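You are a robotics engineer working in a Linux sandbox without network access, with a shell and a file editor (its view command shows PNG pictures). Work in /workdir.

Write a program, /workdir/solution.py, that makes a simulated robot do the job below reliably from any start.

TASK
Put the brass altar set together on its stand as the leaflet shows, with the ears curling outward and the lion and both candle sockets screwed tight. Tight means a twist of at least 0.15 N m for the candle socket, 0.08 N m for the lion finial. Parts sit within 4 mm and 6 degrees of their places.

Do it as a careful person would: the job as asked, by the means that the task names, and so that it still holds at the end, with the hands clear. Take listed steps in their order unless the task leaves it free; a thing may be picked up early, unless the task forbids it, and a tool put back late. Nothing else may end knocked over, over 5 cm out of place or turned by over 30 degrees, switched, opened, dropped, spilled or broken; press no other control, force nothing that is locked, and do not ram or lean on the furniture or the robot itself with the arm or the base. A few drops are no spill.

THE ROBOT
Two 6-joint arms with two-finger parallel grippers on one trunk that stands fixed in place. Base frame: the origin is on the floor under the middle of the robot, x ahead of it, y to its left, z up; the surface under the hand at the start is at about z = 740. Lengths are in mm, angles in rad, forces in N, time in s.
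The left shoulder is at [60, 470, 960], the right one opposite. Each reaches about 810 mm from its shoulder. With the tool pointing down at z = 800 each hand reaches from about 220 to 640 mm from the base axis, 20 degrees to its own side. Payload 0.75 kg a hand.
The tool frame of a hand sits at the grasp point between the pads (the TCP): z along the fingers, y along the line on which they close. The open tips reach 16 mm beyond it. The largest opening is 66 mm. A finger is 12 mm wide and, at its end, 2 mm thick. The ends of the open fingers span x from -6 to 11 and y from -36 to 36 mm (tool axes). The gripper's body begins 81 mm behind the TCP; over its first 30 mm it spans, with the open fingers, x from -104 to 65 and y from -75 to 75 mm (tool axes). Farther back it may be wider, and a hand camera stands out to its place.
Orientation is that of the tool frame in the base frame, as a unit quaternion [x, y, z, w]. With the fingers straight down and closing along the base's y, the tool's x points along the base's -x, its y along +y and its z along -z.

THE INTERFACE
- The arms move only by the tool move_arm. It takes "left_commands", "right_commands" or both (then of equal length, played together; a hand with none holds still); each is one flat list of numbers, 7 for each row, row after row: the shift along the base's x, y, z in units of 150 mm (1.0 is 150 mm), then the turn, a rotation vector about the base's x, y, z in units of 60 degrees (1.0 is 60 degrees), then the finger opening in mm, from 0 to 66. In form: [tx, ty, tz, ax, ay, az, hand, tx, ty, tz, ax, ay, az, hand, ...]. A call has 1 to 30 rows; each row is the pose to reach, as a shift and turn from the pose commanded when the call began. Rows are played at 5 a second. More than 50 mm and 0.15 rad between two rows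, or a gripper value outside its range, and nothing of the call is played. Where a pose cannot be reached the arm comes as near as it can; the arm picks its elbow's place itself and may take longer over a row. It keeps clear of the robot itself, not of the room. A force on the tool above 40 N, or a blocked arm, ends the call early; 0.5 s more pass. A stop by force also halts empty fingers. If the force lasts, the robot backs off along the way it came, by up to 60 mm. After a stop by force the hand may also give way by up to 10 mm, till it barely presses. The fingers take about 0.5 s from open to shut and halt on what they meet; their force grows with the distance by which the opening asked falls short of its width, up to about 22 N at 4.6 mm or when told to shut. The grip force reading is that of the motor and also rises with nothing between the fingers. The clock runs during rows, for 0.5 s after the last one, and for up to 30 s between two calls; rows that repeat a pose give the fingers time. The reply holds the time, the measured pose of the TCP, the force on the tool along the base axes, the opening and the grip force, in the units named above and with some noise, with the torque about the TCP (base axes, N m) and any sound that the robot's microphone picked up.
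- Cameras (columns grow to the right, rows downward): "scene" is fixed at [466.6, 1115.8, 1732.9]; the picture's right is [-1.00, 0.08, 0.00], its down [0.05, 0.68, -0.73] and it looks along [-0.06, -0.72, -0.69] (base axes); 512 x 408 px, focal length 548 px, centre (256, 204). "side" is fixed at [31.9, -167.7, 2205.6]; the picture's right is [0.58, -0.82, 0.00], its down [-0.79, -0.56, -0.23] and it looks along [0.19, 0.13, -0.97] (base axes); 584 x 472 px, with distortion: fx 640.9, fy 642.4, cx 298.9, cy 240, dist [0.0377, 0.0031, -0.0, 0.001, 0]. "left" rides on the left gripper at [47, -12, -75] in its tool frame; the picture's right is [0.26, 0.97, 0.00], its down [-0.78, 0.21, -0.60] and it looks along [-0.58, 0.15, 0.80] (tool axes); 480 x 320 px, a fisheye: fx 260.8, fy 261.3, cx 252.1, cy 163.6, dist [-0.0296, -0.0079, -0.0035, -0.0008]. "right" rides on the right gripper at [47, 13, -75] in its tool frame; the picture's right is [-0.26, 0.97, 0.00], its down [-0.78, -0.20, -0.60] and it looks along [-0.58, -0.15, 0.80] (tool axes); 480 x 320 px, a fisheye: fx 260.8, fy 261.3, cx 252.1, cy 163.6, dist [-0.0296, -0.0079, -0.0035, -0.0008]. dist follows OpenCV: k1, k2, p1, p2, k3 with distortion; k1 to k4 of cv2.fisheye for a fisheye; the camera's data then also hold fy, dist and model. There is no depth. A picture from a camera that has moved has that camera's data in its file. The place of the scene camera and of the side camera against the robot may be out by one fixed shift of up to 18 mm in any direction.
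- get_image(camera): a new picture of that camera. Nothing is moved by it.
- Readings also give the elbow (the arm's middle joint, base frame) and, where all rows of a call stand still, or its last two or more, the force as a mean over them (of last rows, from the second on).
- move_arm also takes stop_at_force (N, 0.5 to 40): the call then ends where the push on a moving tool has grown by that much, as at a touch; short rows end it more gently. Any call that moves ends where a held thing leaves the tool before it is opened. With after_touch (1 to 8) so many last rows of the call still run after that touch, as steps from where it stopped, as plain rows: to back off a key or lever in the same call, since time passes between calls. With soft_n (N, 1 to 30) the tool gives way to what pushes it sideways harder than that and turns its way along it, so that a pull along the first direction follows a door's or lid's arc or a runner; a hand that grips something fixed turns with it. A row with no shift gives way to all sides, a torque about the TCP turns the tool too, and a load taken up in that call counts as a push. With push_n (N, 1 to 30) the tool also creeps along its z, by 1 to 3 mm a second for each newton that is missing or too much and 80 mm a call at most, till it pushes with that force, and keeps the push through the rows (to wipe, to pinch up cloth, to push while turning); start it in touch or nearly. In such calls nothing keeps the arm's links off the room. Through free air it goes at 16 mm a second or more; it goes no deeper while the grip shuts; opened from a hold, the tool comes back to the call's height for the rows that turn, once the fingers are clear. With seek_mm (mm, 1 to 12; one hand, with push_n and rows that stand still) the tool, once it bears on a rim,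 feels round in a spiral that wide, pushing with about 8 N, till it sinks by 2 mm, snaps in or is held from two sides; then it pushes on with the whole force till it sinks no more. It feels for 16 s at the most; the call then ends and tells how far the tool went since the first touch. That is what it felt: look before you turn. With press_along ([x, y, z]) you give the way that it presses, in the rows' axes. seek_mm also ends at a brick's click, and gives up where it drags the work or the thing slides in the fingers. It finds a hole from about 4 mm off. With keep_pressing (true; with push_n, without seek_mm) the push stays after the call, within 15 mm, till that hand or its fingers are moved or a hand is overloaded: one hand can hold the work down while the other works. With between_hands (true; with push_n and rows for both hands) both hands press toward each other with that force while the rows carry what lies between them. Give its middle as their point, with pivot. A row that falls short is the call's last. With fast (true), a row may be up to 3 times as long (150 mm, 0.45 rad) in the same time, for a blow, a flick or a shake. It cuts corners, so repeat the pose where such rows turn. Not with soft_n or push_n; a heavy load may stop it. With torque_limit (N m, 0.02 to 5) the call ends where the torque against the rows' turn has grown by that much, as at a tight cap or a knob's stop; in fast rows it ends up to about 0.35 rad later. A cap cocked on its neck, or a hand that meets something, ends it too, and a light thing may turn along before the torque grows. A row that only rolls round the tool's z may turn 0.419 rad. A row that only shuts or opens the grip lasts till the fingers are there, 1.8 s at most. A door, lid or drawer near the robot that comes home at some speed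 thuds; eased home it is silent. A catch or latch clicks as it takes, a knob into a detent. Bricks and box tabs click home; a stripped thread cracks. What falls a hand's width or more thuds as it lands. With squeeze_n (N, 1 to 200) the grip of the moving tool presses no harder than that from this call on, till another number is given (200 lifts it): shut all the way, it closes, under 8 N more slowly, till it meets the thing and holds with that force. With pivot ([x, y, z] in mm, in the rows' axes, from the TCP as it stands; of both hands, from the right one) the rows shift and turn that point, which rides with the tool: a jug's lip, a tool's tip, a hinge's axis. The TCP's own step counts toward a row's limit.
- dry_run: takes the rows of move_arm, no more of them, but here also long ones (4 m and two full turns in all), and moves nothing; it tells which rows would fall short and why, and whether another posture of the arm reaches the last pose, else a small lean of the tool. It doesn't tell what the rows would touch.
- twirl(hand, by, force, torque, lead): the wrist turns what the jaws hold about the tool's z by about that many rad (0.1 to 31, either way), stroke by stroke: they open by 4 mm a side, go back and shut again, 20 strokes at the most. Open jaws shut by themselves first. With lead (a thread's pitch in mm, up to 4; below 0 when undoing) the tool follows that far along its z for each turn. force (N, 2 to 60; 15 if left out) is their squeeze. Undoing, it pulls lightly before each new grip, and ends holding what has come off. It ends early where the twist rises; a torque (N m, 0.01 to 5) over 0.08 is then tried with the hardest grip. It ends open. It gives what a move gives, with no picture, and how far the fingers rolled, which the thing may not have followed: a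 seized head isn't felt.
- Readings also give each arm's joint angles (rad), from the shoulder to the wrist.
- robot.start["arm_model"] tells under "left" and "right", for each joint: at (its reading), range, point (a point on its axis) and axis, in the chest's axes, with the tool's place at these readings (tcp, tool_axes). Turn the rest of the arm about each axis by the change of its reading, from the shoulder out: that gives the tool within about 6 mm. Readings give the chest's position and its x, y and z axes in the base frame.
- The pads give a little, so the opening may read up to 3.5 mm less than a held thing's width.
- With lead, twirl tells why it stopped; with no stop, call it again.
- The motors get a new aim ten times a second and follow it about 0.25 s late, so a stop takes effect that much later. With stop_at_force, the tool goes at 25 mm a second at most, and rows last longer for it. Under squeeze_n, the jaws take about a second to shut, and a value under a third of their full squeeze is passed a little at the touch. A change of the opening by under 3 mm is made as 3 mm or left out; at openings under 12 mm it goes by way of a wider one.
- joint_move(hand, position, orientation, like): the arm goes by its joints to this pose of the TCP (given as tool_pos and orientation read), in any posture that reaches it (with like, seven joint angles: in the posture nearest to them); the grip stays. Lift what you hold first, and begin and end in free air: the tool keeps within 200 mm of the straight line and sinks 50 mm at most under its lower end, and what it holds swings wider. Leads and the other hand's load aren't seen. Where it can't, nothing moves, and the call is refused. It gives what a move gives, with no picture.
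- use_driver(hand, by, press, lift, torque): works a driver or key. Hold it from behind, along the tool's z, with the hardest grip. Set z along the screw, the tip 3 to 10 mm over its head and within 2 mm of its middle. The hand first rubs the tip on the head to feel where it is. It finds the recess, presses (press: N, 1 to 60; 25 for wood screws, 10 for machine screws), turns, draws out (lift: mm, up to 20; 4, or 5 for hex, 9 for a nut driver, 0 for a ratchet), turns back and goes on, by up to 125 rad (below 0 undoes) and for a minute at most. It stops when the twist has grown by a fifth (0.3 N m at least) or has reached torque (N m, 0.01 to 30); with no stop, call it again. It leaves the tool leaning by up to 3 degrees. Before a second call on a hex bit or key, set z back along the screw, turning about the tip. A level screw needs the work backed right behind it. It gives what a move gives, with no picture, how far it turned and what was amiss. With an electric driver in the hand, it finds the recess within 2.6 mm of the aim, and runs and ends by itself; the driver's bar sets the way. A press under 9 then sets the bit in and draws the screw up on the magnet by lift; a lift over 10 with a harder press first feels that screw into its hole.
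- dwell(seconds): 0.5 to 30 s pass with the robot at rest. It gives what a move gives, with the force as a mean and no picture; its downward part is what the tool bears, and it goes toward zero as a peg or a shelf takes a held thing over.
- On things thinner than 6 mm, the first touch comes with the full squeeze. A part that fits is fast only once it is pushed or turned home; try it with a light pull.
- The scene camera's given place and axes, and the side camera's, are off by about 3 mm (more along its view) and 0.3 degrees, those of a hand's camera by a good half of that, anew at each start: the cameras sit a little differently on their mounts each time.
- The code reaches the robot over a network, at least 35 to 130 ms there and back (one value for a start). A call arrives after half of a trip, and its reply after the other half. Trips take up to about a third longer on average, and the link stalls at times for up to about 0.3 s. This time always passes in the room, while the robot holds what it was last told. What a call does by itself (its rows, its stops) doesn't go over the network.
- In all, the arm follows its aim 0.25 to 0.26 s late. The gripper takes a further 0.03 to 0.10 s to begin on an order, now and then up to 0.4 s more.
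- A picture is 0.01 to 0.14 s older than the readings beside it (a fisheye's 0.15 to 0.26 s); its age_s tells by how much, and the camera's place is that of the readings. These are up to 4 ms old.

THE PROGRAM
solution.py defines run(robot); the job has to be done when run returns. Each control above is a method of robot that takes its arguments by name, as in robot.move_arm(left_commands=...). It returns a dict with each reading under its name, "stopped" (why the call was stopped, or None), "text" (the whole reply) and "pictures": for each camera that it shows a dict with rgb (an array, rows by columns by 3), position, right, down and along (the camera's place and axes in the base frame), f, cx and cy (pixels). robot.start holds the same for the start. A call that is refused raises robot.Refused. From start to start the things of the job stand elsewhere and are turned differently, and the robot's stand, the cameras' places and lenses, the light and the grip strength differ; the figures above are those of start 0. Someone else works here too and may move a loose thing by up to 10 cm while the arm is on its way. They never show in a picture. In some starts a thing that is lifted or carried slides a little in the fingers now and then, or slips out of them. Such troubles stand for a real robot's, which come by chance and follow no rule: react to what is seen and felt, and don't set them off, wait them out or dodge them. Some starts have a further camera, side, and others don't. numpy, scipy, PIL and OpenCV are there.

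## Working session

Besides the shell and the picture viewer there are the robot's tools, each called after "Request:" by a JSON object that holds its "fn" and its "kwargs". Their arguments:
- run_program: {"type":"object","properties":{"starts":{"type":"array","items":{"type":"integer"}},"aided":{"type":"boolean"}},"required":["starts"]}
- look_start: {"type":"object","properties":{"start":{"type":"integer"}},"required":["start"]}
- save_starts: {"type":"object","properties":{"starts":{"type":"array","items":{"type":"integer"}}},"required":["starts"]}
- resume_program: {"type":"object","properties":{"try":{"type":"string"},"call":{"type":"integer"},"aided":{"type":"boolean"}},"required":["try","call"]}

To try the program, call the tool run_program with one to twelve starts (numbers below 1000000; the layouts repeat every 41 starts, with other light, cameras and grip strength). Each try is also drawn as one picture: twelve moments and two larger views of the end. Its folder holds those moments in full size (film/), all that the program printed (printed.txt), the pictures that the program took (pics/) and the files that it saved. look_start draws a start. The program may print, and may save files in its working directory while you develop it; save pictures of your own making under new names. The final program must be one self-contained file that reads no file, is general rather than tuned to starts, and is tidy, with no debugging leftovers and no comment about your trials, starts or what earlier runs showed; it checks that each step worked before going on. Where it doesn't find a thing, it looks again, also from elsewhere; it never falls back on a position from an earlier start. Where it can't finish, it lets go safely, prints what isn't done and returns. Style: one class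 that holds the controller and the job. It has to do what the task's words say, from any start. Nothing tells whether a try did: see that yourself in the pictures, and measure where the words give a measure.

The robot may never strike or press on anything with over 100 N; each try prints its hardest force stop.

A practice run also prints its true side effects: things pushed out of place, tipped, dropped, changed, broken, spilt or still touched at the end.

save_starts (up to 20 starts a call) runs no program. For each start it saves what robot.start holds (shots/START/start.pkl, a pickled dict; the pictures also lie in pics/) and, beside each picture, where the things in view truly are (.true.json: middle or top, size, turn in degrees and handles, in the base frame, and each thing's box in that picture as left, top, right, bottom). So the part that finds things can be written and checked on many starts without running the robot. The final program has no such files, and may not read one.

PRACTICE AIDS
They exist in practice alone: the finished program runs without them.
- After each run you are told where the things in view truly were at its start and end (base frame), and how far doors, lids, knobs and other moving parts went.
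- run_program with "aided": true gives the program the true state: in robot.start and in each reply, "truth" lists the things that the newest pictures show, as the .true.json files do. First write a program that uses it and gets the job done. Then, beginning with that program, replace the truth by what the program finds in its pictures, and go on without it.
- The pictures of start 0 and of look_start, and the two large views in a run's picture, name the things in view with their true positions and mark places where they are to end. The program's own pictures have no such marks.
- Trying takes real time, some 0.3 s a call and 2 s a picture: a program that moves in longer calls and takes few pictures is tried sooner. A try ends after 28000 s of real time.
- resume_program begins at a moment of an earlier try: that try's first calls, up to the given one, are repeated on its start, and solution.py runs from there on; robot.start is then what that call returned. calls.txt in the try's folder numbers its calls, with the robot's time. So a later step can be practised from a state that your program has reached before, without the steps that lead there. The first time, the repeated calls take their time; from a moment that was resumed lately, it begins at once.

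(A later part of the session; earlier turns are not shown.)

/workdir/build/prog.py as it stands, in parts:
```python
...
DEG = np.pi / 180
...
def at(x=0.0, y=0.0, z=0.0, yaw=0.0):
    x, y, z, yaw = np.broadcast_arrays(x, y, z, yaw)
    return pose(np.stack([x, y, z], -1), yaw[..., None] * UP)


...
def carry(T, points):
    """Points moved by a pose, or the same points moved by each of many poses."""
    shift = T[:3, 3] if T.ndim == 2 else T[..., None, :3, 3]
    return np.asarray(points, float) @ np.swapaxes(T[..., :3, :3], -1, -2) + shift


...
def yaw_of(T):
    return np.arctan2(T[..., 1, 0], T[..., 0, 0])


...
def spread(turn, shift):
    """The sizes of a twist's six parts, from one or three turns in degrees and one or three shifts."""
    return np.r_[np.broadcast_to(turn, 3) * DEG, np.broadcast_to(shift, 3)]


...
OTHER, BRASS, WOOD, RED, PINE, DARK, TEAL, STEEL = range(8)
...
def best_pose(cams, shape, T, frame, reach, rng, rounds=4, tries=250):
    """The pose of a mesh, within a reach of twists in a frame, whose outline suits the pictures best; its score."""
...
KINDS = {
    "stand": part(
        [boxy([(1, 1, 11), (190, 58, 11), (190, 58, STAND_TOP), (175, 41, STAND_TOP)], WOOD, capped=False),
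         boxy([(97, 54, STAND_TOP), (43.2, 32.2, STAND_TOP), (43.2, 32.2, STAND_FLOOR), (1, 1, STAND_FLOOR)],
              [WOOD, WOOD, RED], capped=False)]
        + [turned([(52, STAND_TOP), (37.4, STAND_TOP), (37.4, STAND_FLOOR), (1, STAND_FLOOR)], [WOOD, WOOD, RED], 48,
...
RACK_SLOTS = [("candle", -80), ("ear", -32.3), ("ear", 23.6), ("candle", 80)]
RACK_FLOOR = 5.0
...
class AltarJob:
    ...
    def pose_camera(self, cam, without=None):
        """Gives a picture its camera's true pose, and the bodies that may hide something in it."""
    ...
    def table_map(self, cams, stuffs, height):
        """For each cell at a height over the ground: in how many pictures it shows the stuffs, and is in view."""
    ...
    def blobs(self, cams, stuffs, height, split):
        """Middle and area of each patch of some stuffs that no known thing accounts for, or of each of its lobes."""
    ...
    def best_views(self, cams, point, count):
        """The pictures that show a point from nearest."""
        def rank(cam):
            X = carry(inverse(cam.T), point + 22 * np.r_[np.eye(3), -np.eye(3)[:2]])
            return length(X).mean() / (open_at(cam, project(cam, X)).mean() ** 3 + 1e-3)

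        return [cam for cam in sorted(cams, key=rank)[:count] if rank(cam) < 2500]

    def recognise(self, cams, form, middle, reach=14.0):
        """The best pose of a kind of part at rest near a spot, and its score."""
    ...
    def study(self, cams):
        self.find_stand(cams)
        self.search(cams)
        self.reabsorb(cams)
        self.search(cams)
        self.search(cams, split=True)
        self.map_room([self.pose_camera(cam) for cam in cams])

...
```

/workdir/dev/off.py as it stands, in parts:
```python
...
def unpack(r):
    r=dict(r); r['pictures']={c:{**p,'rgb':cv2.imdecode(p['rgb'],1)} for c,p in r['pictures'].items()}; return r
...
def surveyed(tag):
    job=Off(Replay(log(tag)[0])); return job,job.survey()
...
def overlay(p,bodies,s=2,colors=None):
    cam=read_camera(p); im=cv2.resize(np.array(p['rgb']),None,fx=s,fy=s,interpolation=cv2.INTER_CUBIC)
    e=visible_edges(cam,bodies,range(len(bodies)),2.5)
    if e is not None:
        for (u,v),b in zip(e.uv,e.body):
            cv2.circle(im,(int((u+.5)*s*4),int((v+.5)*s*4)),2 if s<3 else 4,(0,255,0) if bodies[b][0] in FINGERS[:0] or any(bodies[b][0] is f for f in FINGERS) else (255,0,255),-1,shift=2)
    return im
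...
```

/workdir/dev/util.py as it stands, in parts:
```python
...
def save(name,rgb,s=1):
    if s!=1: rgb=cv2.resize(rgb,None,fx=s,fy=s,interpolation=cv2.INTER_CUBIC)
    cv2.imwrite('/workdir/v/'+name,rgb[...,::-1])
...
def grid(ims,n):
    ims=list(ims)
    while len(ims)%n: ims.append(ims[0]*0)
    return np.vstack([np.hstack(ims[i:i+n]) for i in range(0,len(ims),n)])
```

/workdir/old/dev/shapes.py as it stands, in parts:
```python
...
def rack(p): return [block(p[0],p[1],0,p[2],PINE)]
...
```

Request:
{"fn": "run_program", "kwargs": {"starts": [5,8,9,10,11,13,14,15,16,18,20,21]}}

```text
start 5: the program ran to its end; ended at 66 s after 38 calls; force stops 0; side effects: none; picture: runs/023_start5/film.png
truly, at the start (base frame, mm): altar stand middle [481.0, 34.0, 755.0], turned -92.0 degrees; candlestick foot middle [600.0, 340.0, 822.0], turned -91.0 degrees; brass baluster middle [509.0, 329.0, 763.0], turned 77.0 degrees; wax catcher middle [418.0, 347.0, 753.0], turned 103.0 degrees; brass sleeve middle [493.0, 432.0, 760.0], turned -152.0 degrees; altar candle middle [271.0, -156.0, 781.0], turned -84.0 degrees; candlestick foot middle [559.0, -250.0, 822.0], turned 57.0 degrees; brass baluster middle [495.0, -471.0, 763.0], turned -69.0 degrees; wax catcher middle [413.0, -383.0, 753.0], turned -93.0 degrees; brass sleeve middle [298.0, 129.0, 760.0], turned 74.0 degrees; altar candle middle [288.0, -315.0, 781.0], turned -84.0 degrees; brass incense burner middle [657.0, 169.0, 791.0], turned -90.0 degrees; burner ear middle [278.0, -215.0, 787.0], turned -84.0 degrees; burner ear middle [283.0, -270.0, 787.0], turned -84.0 degrees; burner lid middle [607.0, -133.0, 761.0], turned 119.0 degrees; candle socket middle [299.0, -65.0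, 756.0], turned 37.0 degrees
truly, at the end (base frame, mm): altar stand middle [481.0, 34.0, 755.0], turned -92.0 degrees; candlestick foot middle [600.0, 340.0, 822.0], turned -91.0 degrees; brass baluster middle [509.0, 329.0, 763.0], turned 77.0 degrees; wax catcher middle [418.0, 347.0, 753.0], turned 103.0 degrees; brass sleeve middle [493.0, 432.0, 760.0], turned -152.0 degrees; altar candle middle [271.0, -156.0, 781.0], turned -84.0 degrees; candlestick foot middle [559.0, -250.0, 822.0], turned 57.0 degrees; brass baluster middle [495.0, -471.0, 763.0], turned -69.0 degrees; wax catcher middle [413.0, -383.0, 753.0], turned -93.0 degrees; brass sleeve middle [298.0, 129.0, 760.0], turned 74.0 degrees; altar candle middle [288.0, -315.0, 781.0], turned -84.0 degrees; brass incense burner middle [657.0, 169.0, 791.0], turned -90.0 degrees; burner ear middle [278.0, -215.0, 787.0], turned -84.0 degrees; burner ear middle [283.0, -270.0, 787.0], turned -84.0 degrees; burner lid middle [607.0, -133.0, 761.0], turned 119.0 degrees; candle socket middle [299.0, -65.0, 756.0], turned 37.0 degrees
[38] lost: []
== 38 t=66 cpu=30 end
wall 212 in calls 65

start 8: the program ran to its end; ended at 66 s after 38 calls; force stops 0; side effects: none; picture: runs/023_start8/film.png
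truly, at the start (base frame, mm): altar stand middle [500.0, 22.0, 755.0], turned -90.0 degrees; candlestick foot middle [458.0, 322.0, 822.0], turned 180.0 degrees; brass baluster middle [633.0, 210.0, 763.0], turned 54.0 degrees; wax catcher middle [331.0, 285.0, 753.0], turned -76.0 degrees; brass sleeve middle [372.0, 429.0, 760.0], turned 142.0 degrees; altar candle middle [374.0, -143.0, 781.0], turned -101.0 degrees; candlestick foot middle [591.0, -296.0, 822.0], turned -74.0 degrees; brass baluster middle [662.0, -178.0, 763.0], turned 70.0 degrees; wax catcher middle [529.0, -436.0, 753.0], turned 3.0 degrees; brass sleeve middle [440.0, -322.0, 760.0], turned 59.0 degrees; altar candle middle [345.0, -300.0, 781.0], turned -101.0 degrees; brass incense burner middle [665.0, 458.0, 791.0], turned 69.0 degrees; burner ear middle [363.0, -201.0, 787.0], turned -101.0 degrees; burner ear middle [353.0, -256.0, 787.0], turned -101.0 degrees; burner lid middle [479.0, -247.0, 761.0], turned -12.0 degrees; candle socket middle [339.0, 188.0, 756.0], turned -104.0 degrees
truly, at the end (base frame, mm): altar stand middle [500.0, 22.0, 755.0], turned -90.0 degrees; candlestick foot middle [458.0, 322.0, 822.0], turned 180.0 degrees; brass baluster middle [633.0, 210.0, 763.0], turned 54.0 degrees; wax catcher middle [331.0, 285.0, 753.0], turned -76.0 degrees; brass sleeve middle [372.0, 429.0, 760.0], turned 142.0 degrees; altar candle middle [374.0, -143.0, 781.0], turned -101.0 degrees; candlestick foot middle [591.0, -296.0, 822.0], turned -74.0 degrees; brass baluster middle [662.0, -178.0, 763.0], turned 70.0 degrees; wax catcher middle [529.0, -436.0, 753.0], turned 3.0 degrees; brass sleeve middle [440.0, -322.0, 760.0], turned 59.0 degrees; altar candle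 middle [345.0, -300.0, 781.0], turned -101.0 degrees; brass incense burner middle [665.0, 458.0, 791.0], turned 69.0 degrees; burner ear middle [363.0, -201.0, 787.0], turned -101.0 degrees; burner ear middle [353.0, -256.0, 787.0], turned -101.0 degrees; burner lid middle [479.0, -247.0, 761.0], turned -12.0 degrees; candle socket middle [339.0, 188.0, 756.0], turned -104.0 degrees
[38] lost: ['burner']
== 38 t=66 cpu=30 end
wall 220 in calls 68

start 9: the program ran to its end; ended at 67 s after 38 calls; force stops 0; side effects: none; picture: runs/023_start9/film.png
truly, at the start (base frame, mm): altar stand middle [564.0, 140.0, 755.0], turned -83.0 degrees; candlestick foot middle [382.0, 547.0, 822.0], turned -84.0 degrees; brass baluster middle [541.0, 411.0, 763.0], turned 63.0 degrees; wax catcher middle [326.0, 212.0, 753.0], turned 87.0 degrees; brass sleeve middle [410.0, 266.0, 760.0], turned -153.0 degrees; altar candle middle [273.0, -89.0, 781.0], turned -86.0 degrees; candlestick foot middle [576.0, -287.0, 822.0], turned -134.0 degrees; brass baluster middle [295.0, -426.0, 763.0], turned -88.0 degrees; wax catcher middle [415.0, -380.0, 753.0], turned 166.0 degrees; brass sleeve middle [470.0, -159.0, 760.0], turned -142.0 degrees; altar candle middle [283.0, -249.0, 781.0], turned -86.0 degrees; brass incense burner middle [343.0, 376.0, 791.0], turned -100.0 degrees; burner ear middle [277.0, -148.0, 787.0], turned -86.0 degrees; burner ear middle [281.0, -204.0, 787.0], turned -86.0 degrees; burner lid middle [396.0, -83.0, 761.0], turned -112.0 degrees; candle socket middle [439.0, 182.0, 756.0], turned -52.0 degrees
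truly, at the end (base frame, mm): altar stand middle [564.0, 140.0, 755.0], turned -83.0 degrees; candlestick foot middle [382.0, 547.0, 822.0], turned -84.0 degrees; brass baluster middle [541.0, 411.0, 763.0], turned 63.0 degrees; wax catcher middle [326.0, 212.0, 753.0], turned 87.0 degrees; brass sleeve middle [410.0, 266.0, 760.0], turned -153.0 degrees; altar candle middle [273.0, -89.0, 781.0], turned -86.0 degrees; candlestick foot middle [576.0, -287.0, 822.0], turned -134.0 degrees; brass baluster middle [295.0, -426.0, 763.0], turned -88.0 degrees; wax catcher middle [415.0, -380.0, 753.0], turned 166.0 degrees; brass sleeve middle [470.0, -159.0, 760.0], turned -142.0 degrees; altar candle middle [283.0, -249.0, 781.0], turned -86.0 degrees; brass incense burner middle [343.0, 376.0, 791.0], turned -100.0 degrees; burner ear middle [277.0, -148.0, 787.0], turned -86.0 degrees; burner ear middle [281.0, -204.0, 787.0], turned -86.0 degrees; burner lid middle [396.0, -83.0, 761.0], turned -112.0 degrees; candle socket middle [439.0, 182.0, 756.0], turned -52.0 degrees
[38] lost: []
== 38 t=67 cpu=29 end
wall 192 in calls 67

start 10: the program ran to its end; ended at 68 s after 38 calls; force stops 0; side effects: none; picture: runs/023_start10/film.png
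truly, at the start (base frame, mm): altar stand middle [426.0, 115.0, 755.0], turned -92.0 degrees; candlestick foot middle [307.0, 87.0, 822.0], turned -89.0 degrees; brass baluster middle [422.0, 533.0, 763.0], turned -28.0 degrees; wax catcher middle [259.0, 547.0, 753.0], turned -56.0 degrees; brass sleeve middle [515.0, 392.0, 760.0], turned -111.0 degrees; altar candle middle [245.0, -93.0, 781.0], turned -89.0 degrees; candlestick foot middle [465.0, -166.0, 822.0], turned 4.0 degrees; brass baluster middle [570.0, -231.0, 763.0], turned 10.0 degrees; wax catcher middle [476.0, -364.0, 753.0], turned 23.0 degrees; brass sleeve middle [332.0, 196.0, 760.0], turned -178.0 degrees; altar candle middle [248.0, -253.0, 781.0], turned -89.0 degrees; brass incense burner middle [571.0, 482.0, 791.0], turned -15.0 degrees; burner ear middle [246.0, -152.0, 787.0], turned -89.0 degrees; burner ear middle [247.0, -208.0, 787.0], turned -89.0 degrees; burner lid middle [353.0, -221.0, 761.0], turned -15.0 degrees; candle socket middle [220.0, 103.0, 756.0], turned 66.0 degrees
truly, at the end (base frame, mm): altar stand middle [426.0, 115.0, 755.0], turned -92.0 degrees; candlestick foot middle [307.0, 87.0, 822.0], turned -89.0 degrees; brass baluster middle [422.0, 533.0, 763.0], turned -28.0 degrees; wax catcher middle [259.0, 547.0, 753.0], turned -56.0 degrees; brass sleeve middle [515.0, 392.0, 760.0], turned -111.0 degrees; altar candle middle [245.0, -93.0, 781.0], turned -89.0 degrees; candlestick foot middle [465.0, -166.0, 822.0], turned 4.0 degrees; brass baluster middle [570.0, -231.0, 763.0], turned 10.0 degrees; wax catcher middle [476.0, -364.0, 753.0], turned 23.0 degrees; brass sleeve middle [332.0, 196.0, 760.0], turned -178.0 degrees; altar candle middle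 [248.0, -253.0, 781.0], turned -89.0 degrees; brass incense burner middle [571.0, 482.0, 791.0], turned -15.0 degrees; burner ear middle [246.0, -152.0, 787.0], turned -89.0 degrees; burner ear middle [247.0, -208.0, 787.0], turned -89.0 degrees; burner lid middle [353.0, -221.0, 761.0], turned -15.0 degrees; candle socket middle [220.0, 103.0, 756.0], turned 66.0 degrees
[38] lost: []
== 38 t=67 cpu=29 end
wall 206 in calls 70

start 11: the program ran to its end; ended at 65 s after 38 calls; force stops 0; side effects: none; picture: runs/023_start11/film.png
truly, at the start (base frame, mm): altar stand middle [569.0, 294.0, 755.0], turned 93.0 degrees; candlestick foot middle [372.0, 355.0, 822.0], turned -50.0 degrees; brass baluster middle [352.0, 561.0, 763.0], turned -94.0 degrees; wax catcher middle [343.0, 474.0, 753.0], turned -96.0 degrees; brass sleeve middle [305.0, 273.0, 760.0], turned 80.0 degrees; altar candle middle [304.0, 23.0, 781.0], turned -85.0 degrees; candlestick foot middle [568.0, 38.0, 822.0], turned -109.0 degrees; brass baluster middle [527.0, -72.0, 763.0], turned -158.0 degrees; wax catcher middle [505.0, -308.0, 753.0], turned -178.0 degrees; brass sleeve middle [454.0, 123.0, 760.0], turned 146.0 degrees; altar candle middle [317.0, -137.0, 781.0], turned -85.0 degrees; brass incense burner middle [515.0, 584.0, 791.0], turned -58.0 degrees; burner ear middle [308.0, -36.0, 787.0], turned -85.0 degrees; burner ear middle [313.0, -92.0, 787.0], turned -85.0 degrees; burner lid middle [375.0, 200.0, 761.0], turned 92.0 degrees; candle socket middle [447.0, 45.0, 756.0], turned 8.0 degrees
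truly, at the end (base frame, mm): altar stand middle [569.0, 294.0, 755.0], turned 93.0 degrees; candlestick foot middle [372.0, 355.0, 822.0], turned -50.0 degrees; brass baluster middle [352.0, 561.0, 763.0], turned -94.0 degrees; wax catcher middle [343.0, 474.0, 753.0], turned -96.0 degrees; brass sleeve middle [305.0, 273.0, 760.0], turned 80.0 degrees; altar candle middle [304.0, 23.0, 781.0], turned -85.0 degrees; candlestick foot middle [568.0, 38.0, 822.0], turned -109.0 degrees; brass baluster middle [527.0, -72.0, 763.0], turned -158.0 degrees; wax catcher middle [505.0, -308.0, 753.0], turned -178.0 degrees; brass sleeve middle [454.0, 123.0, 760.0], turned 146.0 degrees; altar candle middle [317.0, -137.0, 781.0], turned -85.0 degrees; brass incense burner middle [515.0, 584.0, 791.0], turned -58.0 degrees; burner ear middle [308.0, -36.0, 787.0], turned -85.0 degrees; burner ear middle [313.0, -92.0, 787.0], turned -85.0 degrees; burner lid middle [375.0, 200.0, 761.0], turned 92.0 degrees; candle socket middle [447.0, 45.0, 756.0], turned 8.0 degrees
[38] lost: []
== 38 t=65 cpu=30 end
wall 211 in calls 66

start 13: the program ran to its end; ended at 65 s after 38 calls; force stops 0; side effects: none; picture: runs/023_start13/film.png
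truly, at the start (base frame, mm): altar stand middle [417.0, 34.0, 755.0], turned -91.0 degrees; candlestick foot middle [283.0, 461.0, 822.0], turned 39.0 degrees; brass baluster middle [217.0, 366.0, 763.0], turned -80.0 degrees; wax catcher middle [257.0, 220.0, 753.0], turned -177.0 degrees; brass sleeve middle [505.0, 275.0, 760.0], turned -127.0 degrees; altar candle middle [248.0, -195.0, 781.0], turned -99.0 degrees; candlestick foot middle [542.0, -88.0, 822.0], turned -60.0 degrees; brass baluster middle [551.0, -229.0, 763.0], turned -36.0 degrees; wax catcher middle [431.0, -265.0, 753.0], turned 20.0 degrees; brass sleeve middle [249.0, -100.0, 760.0], turned -99.0 degrees; altar candle middle [223.0, -353.0, 781.0], turned -99.0 degrees; brass incense burner middle [619.0, 106.0, 791.0], turned -98.0 degrees; burner ear middle [238.0, -254.0, 787.0], turned -99.0 degrees; burner ear middle [230.0, -309.0, 787.0], turned -99.0 degrees; burner lid middle [544.0, -314.0, 761.0], turned -173.0 degrees; candle socket middle [267.0, 140.0, 756.0], turned -133.0 degrees
truly, at the end (base frame, mm): altar stand middle [417.0, 34.0, 755.0], turned -91.0 degrees; candlestick foot middle [283.0, 461.0, 822.0], turned 39.0 degrees; brass baluster middle [217.0, 366.0, 763.0], turned -80.0 degrees; wax catcher middle [257.0, 220.0, 753.0], turned -177.0 degrees; brass sleeve middle [505.0, 275.0, 760.0], turned -127.0 degrees; altar candle middle [248.0, -195.0, 781.0], turned -99.0 degrees; candlestick foot middle [542.0, -88.0, 822.0], turned -60.0 degrees; brass baluster middle [551.0, -229.0, 763.0], turned -36.0 degrees; wax catcher middle [431.0, -265.0, 753.0], turned 20.0 degrees; brass sleeve middle [249.0, -100.0, 760.0], turned -99.0 degrees; altar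 candle middle [223.0, -353.0, 781.0], turned -99.0 degrees; brass incense burner middle [619.0, 106.0, 791.0], turned -98.0 degrees; burner ear middle [238.0, -254.0, 787.0], turned -99.0 degrees; burner ear middle [230.0, -309.0, 787.0], turned -99.0 degrees; burner lid middle [544.0, -314.0, 761.0], turned -173.0 degrees; candle socket middle [267.0, 140.0, 756.0], turned -133.0 degrees
[38] lost: []
== 38 t=65 cpu=30 end
wall 192 in calls 66

start 14: the program ran to its end; ended at 67 s after 38 calls; force stops 0; side effects: none; picture: runs/023_start14/film.png
truly, at the start (base frame, mm): altar stand middle [415.0, 0.0, 755.0], turned -90.0 degrees; candlestick foot middle [544.0, 225.0, 822.0], turned -23.0 degrees; brass baluster middle [237.0, 415.0, 763.0], turned 42.0 degrees; wax catcher middle [285.0, 218.0, 753.0], turned -108.0 degrees; brass sleeve middle [331.0, 321.0, 760.0], turned 104.0 degrees; altar candle middle [251.0, -225.0, 781.0], turned -97.0 degrees; candlestick foot middle [531.0, -337.0, 822.0], turned -66.0 degrees; brass baluster middle [519.0, -178.0, 763.0], turned -10.0 degrees; wax catcher middle [378.0, -271.0, 753.0], turned 43.0 degrees; brass sleeve middle [253.0, 40.0, 760.0], turned 176.0 degrees; altar candle middle [231.0, -384.0, 781.0], turned -97.0 degrees; brass incense burner middle [464.0, 404.0, 791.0], turned -77.0 degrees; burner ear middle [244.0, -284.0, 787.0], turned -97.0 degrees; burner ear middle [237.0, -339.0, 787.0], turned -97.0 degrees; burner lid middle [279.0, -103.0, 761.0], turned -149.0 degrees; candle socket middle [227.0, 95.0, 756.0], turned 159.0 degrees
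truly, at the end (base frame, mm): altar stand middle [415.0, 0.0, 755.0], turned -90.0 degrees; candlestick foot middle [544.0, 225.0, 822.0], turned -23.0 degrees; brass baluster middle [237.0, 415.0, 763.0], turned 42.0 degrees; wax catcher middle [285.0, 218.0, 753.0], turned -108.0 degrees; brass sleeve middle [331.0, 321.0, 760.0], turned 104.0 degrees; altar candle middle [251.0, -225.0, 781.0], turned -97.0 degrees; candlestick foot middle [531.0, -337.0, 822.0], turned -66.0 degrees; brass baluster middle [519.0, -178.0, 763.0], turned -10.0 degrees; wax catcher middle [378.0, -271.0, 753.0], turned 43.0 degrees; brass sleeve middle [253.0, 40.0, 760.0], turned 176.0 degrees; altar candle middle [231.0, -384.0, 781.0], turned -97.0 degrees; brass incense burner middle [464.0, 404.0, 791.0], turned -77.0 degrees; burner ear middle [244.0, -284.0, 787.0], turned -97.0 degrees; burner ear middle [237.0, -339.0, 787.0], turned -97.0 degrees; burner lid middle [279.0, -103.0, 761.0], turned -149.0 degrees; candle socket middle [227.0, 95.0, 756.0], turned 159.0 degrees
[38] lost: []
== 38 t=66 cpu=31 end
wall 222 in calls 70

start 15: the program ran to its end; ended at 65 s after 38 calls; force stops 0; side effects: none; picture: runs/023_start15/film.png
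truly, at the start (base frame, mm): altar stand middle [565.0, 100.0, 755.0], turned -90.0 degrees; candlestick foot middle [714.0, 146.0, 822.0], turned 5.0 degrees; brass baluster middle [390.0, 436.0, 763.0], turned -12.0 degrees; wax catcher middle [522.0, 415.0, 753.0], turned -14.0 degrees; brass sleeve middle [384.0, 319.0, 760.0], turned 161.0 degrees; altar candle middle [400.0, -112.0, 781.0], turned -94.0 degrees; candlestick foot middle [689.0, -29.0, 822.0], turned 70.0 degrees; brass baluster middle [654.0, -156.0, 763.0], turned 67.0 degrees; wax catcher middle [676.0, -338.0, 753.0], turned 73.0 degrees; brass sleeve middle [422.0, 107.0, 760.0], turned 21.0 degrees; altar candle middle [388.0, -271.0, 781.0], turned -94.0 degrees; brass incense burner middle [672.0, 454.0, 791.0], turned -90.0 degrees; burner ear middle [395.0, -171.0, 787.0], turned -94.0 degrees; burner ear middle [391.0, -226.0, 787.0], turned -94.0 degrees; burner lid middle [568.0, -181.0, 761.0], turned -63.0 degrees; candle socket middle [452.0, -28.0, 756.0], turned 113.0 degrees
truly, at the end (base frame, mm): altar stand middle [565.0, 100.0, 755.0], turned -90.0 degrees; candlestick foot middle [714.0, 146.0, 822.0], turned 5.0 degrees; brass baluster middle [390.0, 436.0, 763.0], turned -12.0 degrees; wax catcher middle [522.0, 415.0, 753.0], turned -14.0 degrees; brass sleeve middle [384.0, 319.0, 760.0], turned 161.0 degrees; altar candle middle [400.0, -112.0, 781.0], turned -94.0 degrees; candlestick foot middle [689.0, -29.0, 822.0], turned 70.0 degrees; brass baluster middle [654.0, -156.0, 763.0], turned 67.0 degrees; wax catcher middle [676.0, -338.0, 753.0], turned 73.0 degrees; brass sleeve middle [422.0, 107.0, 760.0], turned 21.0 degrees; altar candle middle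 [388.0, -271.0, 781.0], turned -94.0 degrees; brass incense burner middle [672.0, 454.0, 791.0], turned -90.0 degrees; burner ear middle [395.0, -171.0, 787.0], turned -94.0 degrees; burner ear middle [391.0, -226.0, 787.0], turned -94.0 degrees; burner lid middle [568.0, -181.0, 761.0], turned -63.0 degrees; candle socket middle [452.0, -28.0, 756.0], turned 113.0 degrees
[38] lost: ['burner']
== 38 t=65 cpu=30 end
wall 216 in calls 64

start 16: the program ran to its end; ended at 64 s after 38 calls; force stops 0; side effects: none; picture: runs/023_start16/film.png
truly, at the start (base frame, mm): altar stand middle [425.0, 22.0, 755.0], turned 90.0 degrees; candlestick foot middle [442.0, 467.0, 822.0], turned 29.0 degrees; brass baluster middle [239.0, 227.0, 763.0], turned -111.0 degrees; wax catcher middle [284.0, 370.0, 753.0], turned -61.0 degrees; brass sleeve middle [452.0, 258.0, 760.0], turned -27.0 degrees; altar candle middle [240.0, -198.0, 781.0], turned -96.0 degrees; candlestick foot middle [516.0, -254.0, 822.0], turned -98.0 degrees; brass baluster middle [496.0, -400.0, 763.0], turned -83.0 degrees; wax catcher middle [376.0, -425.0, 753.0], turned -124.0 degrees; brass sleeve middle [222.0, 11.0, 760.0], turned 81.0 degrees; altar candle middle [222.0, -357.0, 781.0], turned -96.0 degrees; brass incense burner middle [622.0, 315.0, 791.0], turned -164.0 degrees; burner ear middle [233.0, -257.0, 787.0], turned -96.0 degrees; burner ear middle [227.0, -313.0, 787.0], turned -96.0 degrees; burner lid middle [370.0, -275.0, 761.0], turned 174.0 degrees; candle socket middle [436.0, 308.0, 756.0], turned 16.0 degrees
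truly, at the end (base frame, mm): altar stand middle [425.0, 22.0, 755.0], turned 90.0 degrees; candlestick foot middle [442.0, 467.0, 822.0], turned 29.0 degrees; brass baluster middle [239.0, 227.0, 763.0], turned -111.0 degrees; wax catcher middle [284.0, 370.0, 753.0], turned -61.0 degrees; brass sleeve middle [452.0, 258.0, 760.0], turned -27.0 degrees; altar candle middle [240.0, -198.0, 781.0], turned -96.0 degrees; candlestick foot middle [516.0, -254.0, 822.0], turned -98.0 degrees; brass baluster middle [496.0, -400.0, 763.0], turned -83.0 degrees; wax catcher middle [376.0, -425.0, 753.0], turned -124.0 degrees; brass sleeve middle [222.0, 11.0, 760.0], turned 81.0 degrees; altar candle middle [222.0, -357.0, 781.0], turned -96.0 degrees; brass incense burner middle [622.0, 315.0, 791.0], turned -164.0 degrees; burner ear middle [233.0, -257.0, 787.0], turned -96.0 degrees; burner ear middle [227.0, -313.0, 787.0], turned -96.0 degrees; burner lid middle [370.0, -275.0, 761.0], turned 174.0 degrees; candle socket middle [436.0, 308.0, 756.0], turned 16.0 degrees
[38] lost: []
== 38 t=64 cpu=31 end
wall 211 in calls 64

start 18: the program ran to its end; ended at 67 s after 38 calls; force stops 0; side effects: none; picture: runs/023_start18/film.png
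truly, at the start (base frame, mm): altar stand middle [508.0, 12.0, 755.0], turned -92.0 degrees; candlestick foot middle [656.0, 52.0, 822.0], turned 48.0 degrees; brass baluster middle [399.0, 330.0, 763.0], turned 152.0 degrees; wax catcher middle [358.0, 217.0, 753.0], turned -150.0 degrees; brass sleeve middle [420.0, 459.0, 760.0], turned 0.0 degrees; altar candle middle [334.0, -248.0, 781.0], turned -80.0 degrees; candlestick foot middle [599.0, -309.0, 822.0], turned -103.0 degrees; brass baluster middle [354.0, -480.0, 763.0], turned 96.0 degrees; wax catcher middle [478.0, -378.0, 753.0], turned -169.0 degrees; brass sleeve middle [661.0, -125.0, 760.0], turned 111.0 degrees; altar candle middle [362.0, -406.0, 781.0], turned -80.0 degrees; brass incense burner middle [768.0, 238.0, 791.0], turned -142.0 degrees; burner ear middle [344.0, -306.0, 787.0], turned -80.0 degrees; burner ear middle [354.0, -361.0, 787.0], turned -80.0 degrees; burner lid middle [595.0, -464.0, 761.0], turned 37.0 degrees; candle socket middle [378.0, 124.0, 756.0], turned -25.0 degrees
truly, at the end (base frame, mm): altar stand middle [508.0, 12.0, 755.0], turned -92.0 degrees; candlestick foot middle [656.0, 52.0, 822.0], turned 48.0 degrees; brass baluster middle [399.0, 330.0, 763.0], turned 152.0 degrees; wax catcher middle [358.0, 217.0, 753.0], turned -150.0 degrees; brass sleeve middle [420.0, 459.0, 760.0], turned 0.0 degrees; altar candle middle [334.0, -248.0, 781.0], turned -80.0 degrees; candlestick foot middle [599.0, -309.0, 822.0], turned -103.0 degrees; brass baluster middle [354.0, -480.0, 763.0], turned 96.0 degrees; wax catcher middle [478.0, -378.0, 753.0], turned -169.0 degrees; brass sleeve middle [661.0, -125.0, 760.0], turned 111.0 degrees; altar candle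 middle [362.0, -406.0, 781.0], turned -80.0 degrees; brass incense burner middle [768.0, 238.0, 791.0], turned -142.0 degrees; burner ear middle [344.0, -306.0, 787.0], turned -80.0 degrees; burner ear middle [354.0, -361.0, 787.0], turned -80.0 degrees; burner lid middle [595.0, -464.0, 761.0], turned 37.0 degrees; candle socket middle [378.0, 124.0, 756.0], turned -25.0 degrees
[38] lost: []
== 38 t=67 cpu=30 end
wall 210 in calls 69

start 20: the program ran to its end; ended at 67 s after 38 calls; force stops 0; side effects: none; picture: runs/023_start20/film.png
truly, at the start (base frame, mm): altar stand middle [515.0, 50.0, 755.0], turned -90.0 degrees; candlestick foot middle [359.0, 456.0, 822.0], turned 92.0 degrees; brass baluster middle [710.0, 120.0, 763.0], turned 179.0 degrees; wax catcher middle [491.0, 329.0, 753.0], turned 36.0 degrees; brass sleeve middle [528.0, 513.0, 760.0], turned -97.0 degrees; altar candle middle [455.0, -287.0, 781.0], turned -117.0 degrees; candlestick foot middle [562.0, -254.0, 822.0], turned -9.0 degrees; brass baluster middle [376.0, -502.0, 763.0], turned 179.0 degrees; wax catcher middle [569.0, -387.0, 753.0], turned 97.0 degrees; brass sleeve middle [363.0, 71.0, 760.0], turned -134.0 degrees; altar candle middle [382.0, -430.0, 781.0], turned -117.0 degrees; brass incense burner middle [657.0, 295.0, 791.0], turned 102.0 degrees; burner ear middle [428.0, -340.0, 787.0], turned -117.0 degrees; burner ear middle [403.0, -390.0, 787.0], turned -117.0 degrees; burner lid middle [395.0, -78.0, 761.0], turned -20.0 degrees; candle socket middle [306.0, 42.0, 756.0], turned 103.0 degrees
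truly, at the end (base frame, mm): altar stand middle [515.0, 50.0, 755.0], turned -90.0 degrees; candlestick foot middle [359.0, 456.0, 822.0], turned 92.0 degrees; brass baluster middle [710.0, 120.0, 763.0], turned 179.0 degrees; wax catcher middle [491.0, 329.0, 753.0], turned 36.0 degrees; brass sleeve middle [528.0, 513.0, 760.0], turned -97.0 degrees; altar candle middle [455.0, -287.0, 781.0], turned -117.0 degrees; candlestick foot middle [562.0, -254.0, 822.0], turned -9.0 degrees; brass baluster middle [376.0, -502.0, 763.0], turned 179.0 degrees; wax catcher middle [569.0, -387.0, 753.0], turned 97.0 degrees; brass sleeve middle [363.0, 71.0, 760.0], turned -134.0 degrees; altar candle middle [382.0, -430.0, 781.0], turned -117.0 degrees; brass incense burner middle [657.0, 295.0, 791.0], turned 102.0 degrees; burner ear middle [428.0, -340.0, 787.0], turned -117.0 degrees; burner ear middle [403.0, -390.0, 787.0], turned -117.0 degrees; burner lid middle [395.0, -78.0, 761.0], turned -20.0 degrees; candle socket middle [306.0, 42.0, 756.0], turned 103.0 degrees
[38] lost: []
== 38 t=66 cpu=30 end
wall 220 in calls 68

start 21: the program ran to its end; ended at 66 s after 38 calls; force stops 0; side effects: none; picture: runs/023_start21/film.png
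truly, at the start (base frame, mm): altar stand middle [396.0, -9.0, 755.0], turned -91.0 degrees; candlestick foot middle [550.0, 90.0, 822.0], turned 137.0 degrees; brass baluster middle [316.0, 371.0, 763.0], turned 54.0 degrees; wax catcher middle [242.0, 219.0, 753.0], turned -101.0 degrees; brass sleeve middle [280.0, 90.0, 760.0], turned -115.0 degrees; altar candle middle [232.0, -241.0, 781.0], turned -83.0 degrees; candlestick foot middle [576.0, -409.0, 822.0], turned -143.0 degrees; brass baluster middle [506.0, -216.0, 763.0], turned -175.0 degrees; wax catcher middle [360.0, -439.0, 753.0], turned 14.0 degrees; brass sleeve middle [250.0, -11.0, 760.0], turned 9.0 degrees; altar candle middle [252.0, -399.0, 781.0], turned -83.0 degrees; brass incense burner middle [601.0, 396.0, 791.0], turned 44.0 degrees; burner ear middle [239.0, -299.0, 787.0], turned -83.0 degrees; burner ear middle [247.0, -355.0, 787.0], turned -83.0 degrees; burner lid middle [259.0, -117.0, 761.0], turned 31.0 degrees; candle socket middle [235.0, 33.0, 756.0], turned 178.0 degrees
truly, at the end (base frame, mm): altar stand middle [396.0, -9.0, 755.0], turned -91.0 degrees; candlestick foot middle [550.0, 90.0, 822.0], turned 137.0 degrees; brass baluster middle [316.0, 371.0, 763.0], turned 54.0 degrees; wax catcher middle [242.0, 219.0, 753.0], turned -101.0 degrees; brass sleeve middle [280.0, 90.0, 760.0], turned -115.0 degrees; altar candle middle [232.0, -241.0, 781.0], turned -83.0 degrees; candlestick foot middle [576.0, -409.0, 822.0], turned -143.0 degrees; brass baluster middle [506.0, -216.0, 763.0], turned -175.0 degrees; wax catcher middle [360.0, -439.0, 753.0], turned 14.0 degrees; brass sleeve middle [250.0, -11.0, 760.0], turned 9.0 degrees; altar candle middle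 [252.0, -399.0, 781.0], turned -83.0 degrees; brass incense burner middle [601.0, 396.0, 791.0], turned 44.0 degrees; burner ear middle [239.0, -299.0, 787.0], turned -83.0 degrees; burner ear middle [247.0, -355.0, 787.0], turned -83.0 degrees; burner lid middle [259.0, -117.0, 761.0], turned 31.0 degrees; candle socket middle [235.0, 33.0, 756.0], turned 178.0 degrees
[38] lost: ['candle']
== 38 t=66 cpu=32 end
wall 212 in calls 66
```

```bash
cd /workdir/dev && export OMP_NUM_THREADS=1 && cat > s3.py <<'E'
from off import *
ims=[]
for tag in sys.argv[1:]:
    job,cams=surveyed(tag); job.study(cams)
    shown,seen=job.table_map(cams,(BRASS,),7)
    im=np.stack([np.clip(shown/(seen+.1)*255,0,255),np.clip(seen*30,0,255),0*seen+60*(seen>0)],-1).astype(np.uint8)
    im=np.ascontiguousarray(cv2.resize(im,None,fx=2,fy=2,interpolation=cv2.INTER_NEAREST)[::-1,::-1])
    ims.append(im)
    for b in job.blobs(cams,(BRASS,),7,False):
        v=job.best_views(cams,np.r_[b.middle,755],5); T,sc=job.recognise(v,KINDS['burner'],b.middle)
        print(tag,b.middle,b.area,len(v),round(sc,2),T[:3,3],yaw_of(T)/DEG)
save(np.concatenate(ims,0),'a')
E
cat util.py | head -30; python s3.py 023_start8 023_start15
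```

```text
import pickle, json, glob, os, numpy as np, cv2
def start(n): return pickle.load(open(f'/workdir/shots/{n}/start.pkl','rb'))
def truth(n):
    out=[]
    for f in sorted(glob.glob(f'/workdir/shots/{n}/pics/*.true.json')):
        for t in json.load(open(f))['things']:
            if not any(t['name']==o['name'] and t['centre']==o['centre'] for o in out): out.append(t)
    return out
def save(name,rgb,s=1):
    if s!=1: rgb=cv2.resize(rgb,None,fx=s,fy=s,interpolation=cv2.INTER_CUBIC)
    cv2.imwrite('/workdir/v/'+name,rgb[...,::-1])
def runlog(tag):
    d=sorted(glob.glob(f'/workdir/runs/{tag}*'))[-1]; return pickle.load(open(d+'/log.pkl','rb'))
def pics(L):
    out=[]; last=L[0]
    for r in L[1:]:
        if 'left_tool_pos' in r: last=r
        for c,p in r.get('pictures',{}).items(): out.append((c,p,last,r))
    return out
def grid(ims,n):
    ims=list(ims)
    while len(ims)%n: ims.append(ims[0]*0)
    return np.vstack([np.hstack(ims[i:i+n]) for i in range(0,len(ims),n)])
023_start8 [705.22 466.7 ] 14128.0 5 0.27 [677.67 466.13 740.  ] 159.99464949722622
023_start15 [725.82 458.74] 16768.0 5 0.24 [696.21 458.06 740.  ] 145.24433222149057Traceback (most recent call last):
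  File "/workdir/dev/s3.py", line 12, in <module>
    save(np.concatenate(ims,0),'a')
    ~~~~^^^^^^^^^^^^^^^^^^^^^^^^^^^
  File "/workdir/dev/util.py", line 11, in save
    cv2.imwrite('/workdir/v/'+name,rgb[...,::-1])
                ~~~~~~~~~~~~~^~~~~
numpy._core._exceptions._UFuncNoLoopError: ufunc 'add' did not contain a loop with signature matching types (dtype('<U11'), dtype('uint8')) -> None
```

```bash
cd /workdir/dev && export OMP_NUM_THREADS=1 && sed -i "s/save(np.concatenate(ims,0),'a')/save('a.png',np.concatenate(ims,0))/" s3.py && python s3.py 023_start8 023_start15
```

```text
023_start8 [705.22 466.7 ] 14128.0 5 0.27 [677.67 466.13 740.  ] 159.99464949722622
023_start15 [725.82 458.74] 16768.0 5 0.24 [696.21 458.06 740.  ] 145.24433222149057
```

View /workdir/v/a.png

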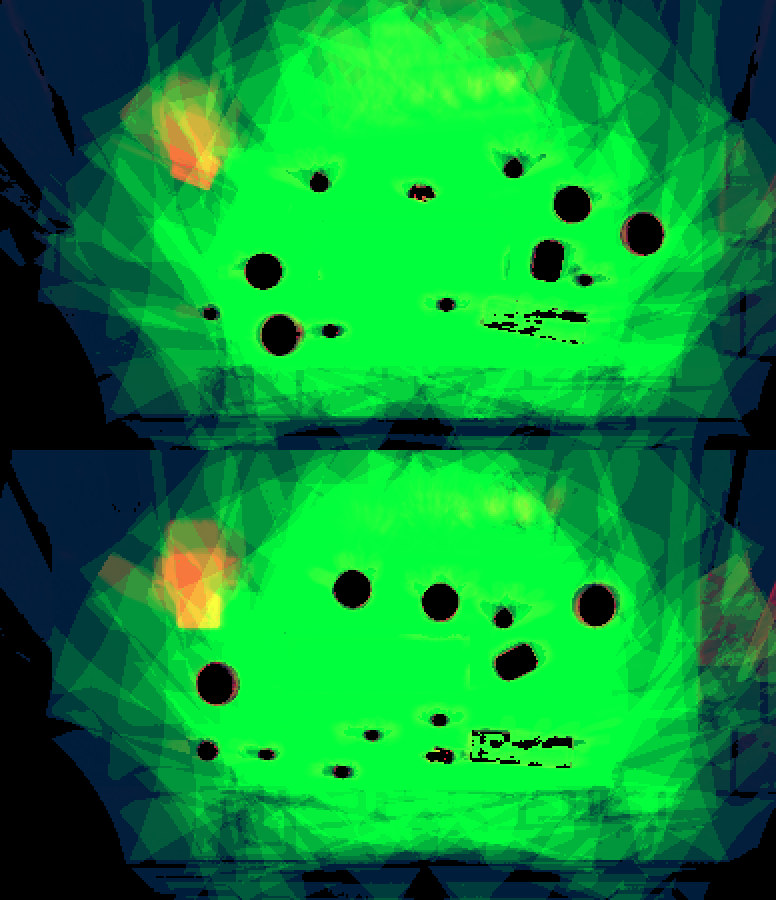

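```bash
cd /workdir/dev && export OMP_NUM_THREADS=1 && cat > s4.py <<'E'
from off import *
job,cams=surveyed('023_start21')
orig=job.fill_rack
def fr(cams,rack):
    views=job.best_views([job.pose_camera(cam) for cam in cams], carry(rack.T, (0, 0, 50)), 5)
    print([c.call for c in views],rack.T[:3,3])
    for R in (rack.T, rack.T @ at(yaw=np.pi)):
        for kind,x in RACK_SLOTS:
            slot=R@at(x,0,RACK_FLOOR)
            print(kind,slot[:3,3],[round(best_pose(views,KINDS[kind].mesh,slot@at(yaw=y),slot,spread(1,(3,3,0)),job.rng,2,60)[1],2) for y in (0,np.pi)])
    orig(cams,rack); job.views=views
job.fill_rack=fr
job.study(cams)
ims=[]
for c in job.views[:4]:
    job.pose_camera(c); p=list(unpack(job.robot.calls[c.call][2])['pictures'].values())[0]
    ims.append(overlay(p,c.bodies,1))
save('a.png',grid(ims,2))
E
python s4.py
```

```text
[38, 34, 22, 15, 19] [ 245.72 -322.18  740.  ]
candle [ 255.82 -401.54  745.03] [np.float64(0.27), np.float64(0.27)]
ear [ 249.8  -354.22  745.01] [np.float64(0.28), np.float64(0.43)]
ear [ 242.75 -298.77  744.99] [np.float64(0.36), np.float64(0.5)]
candle [ 235.63 -242.82  744.96] [np.float64(0.49), np.float64(0.52)]
candle [ 235.63 -242.82  744.96] [np.float64(0.52), np.float64(0.47)]
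ear [ 241.65 -290.13  744.98] [np.float64(0.58), np.float64(0.36)]
ear [ 248.7  -345.59  745.01] [np.float64(0.52), np.float64(0.27)]
candle [ 255.82 -401.54  745.03] [np.float64(0.28), np.float64(0.25)]
```

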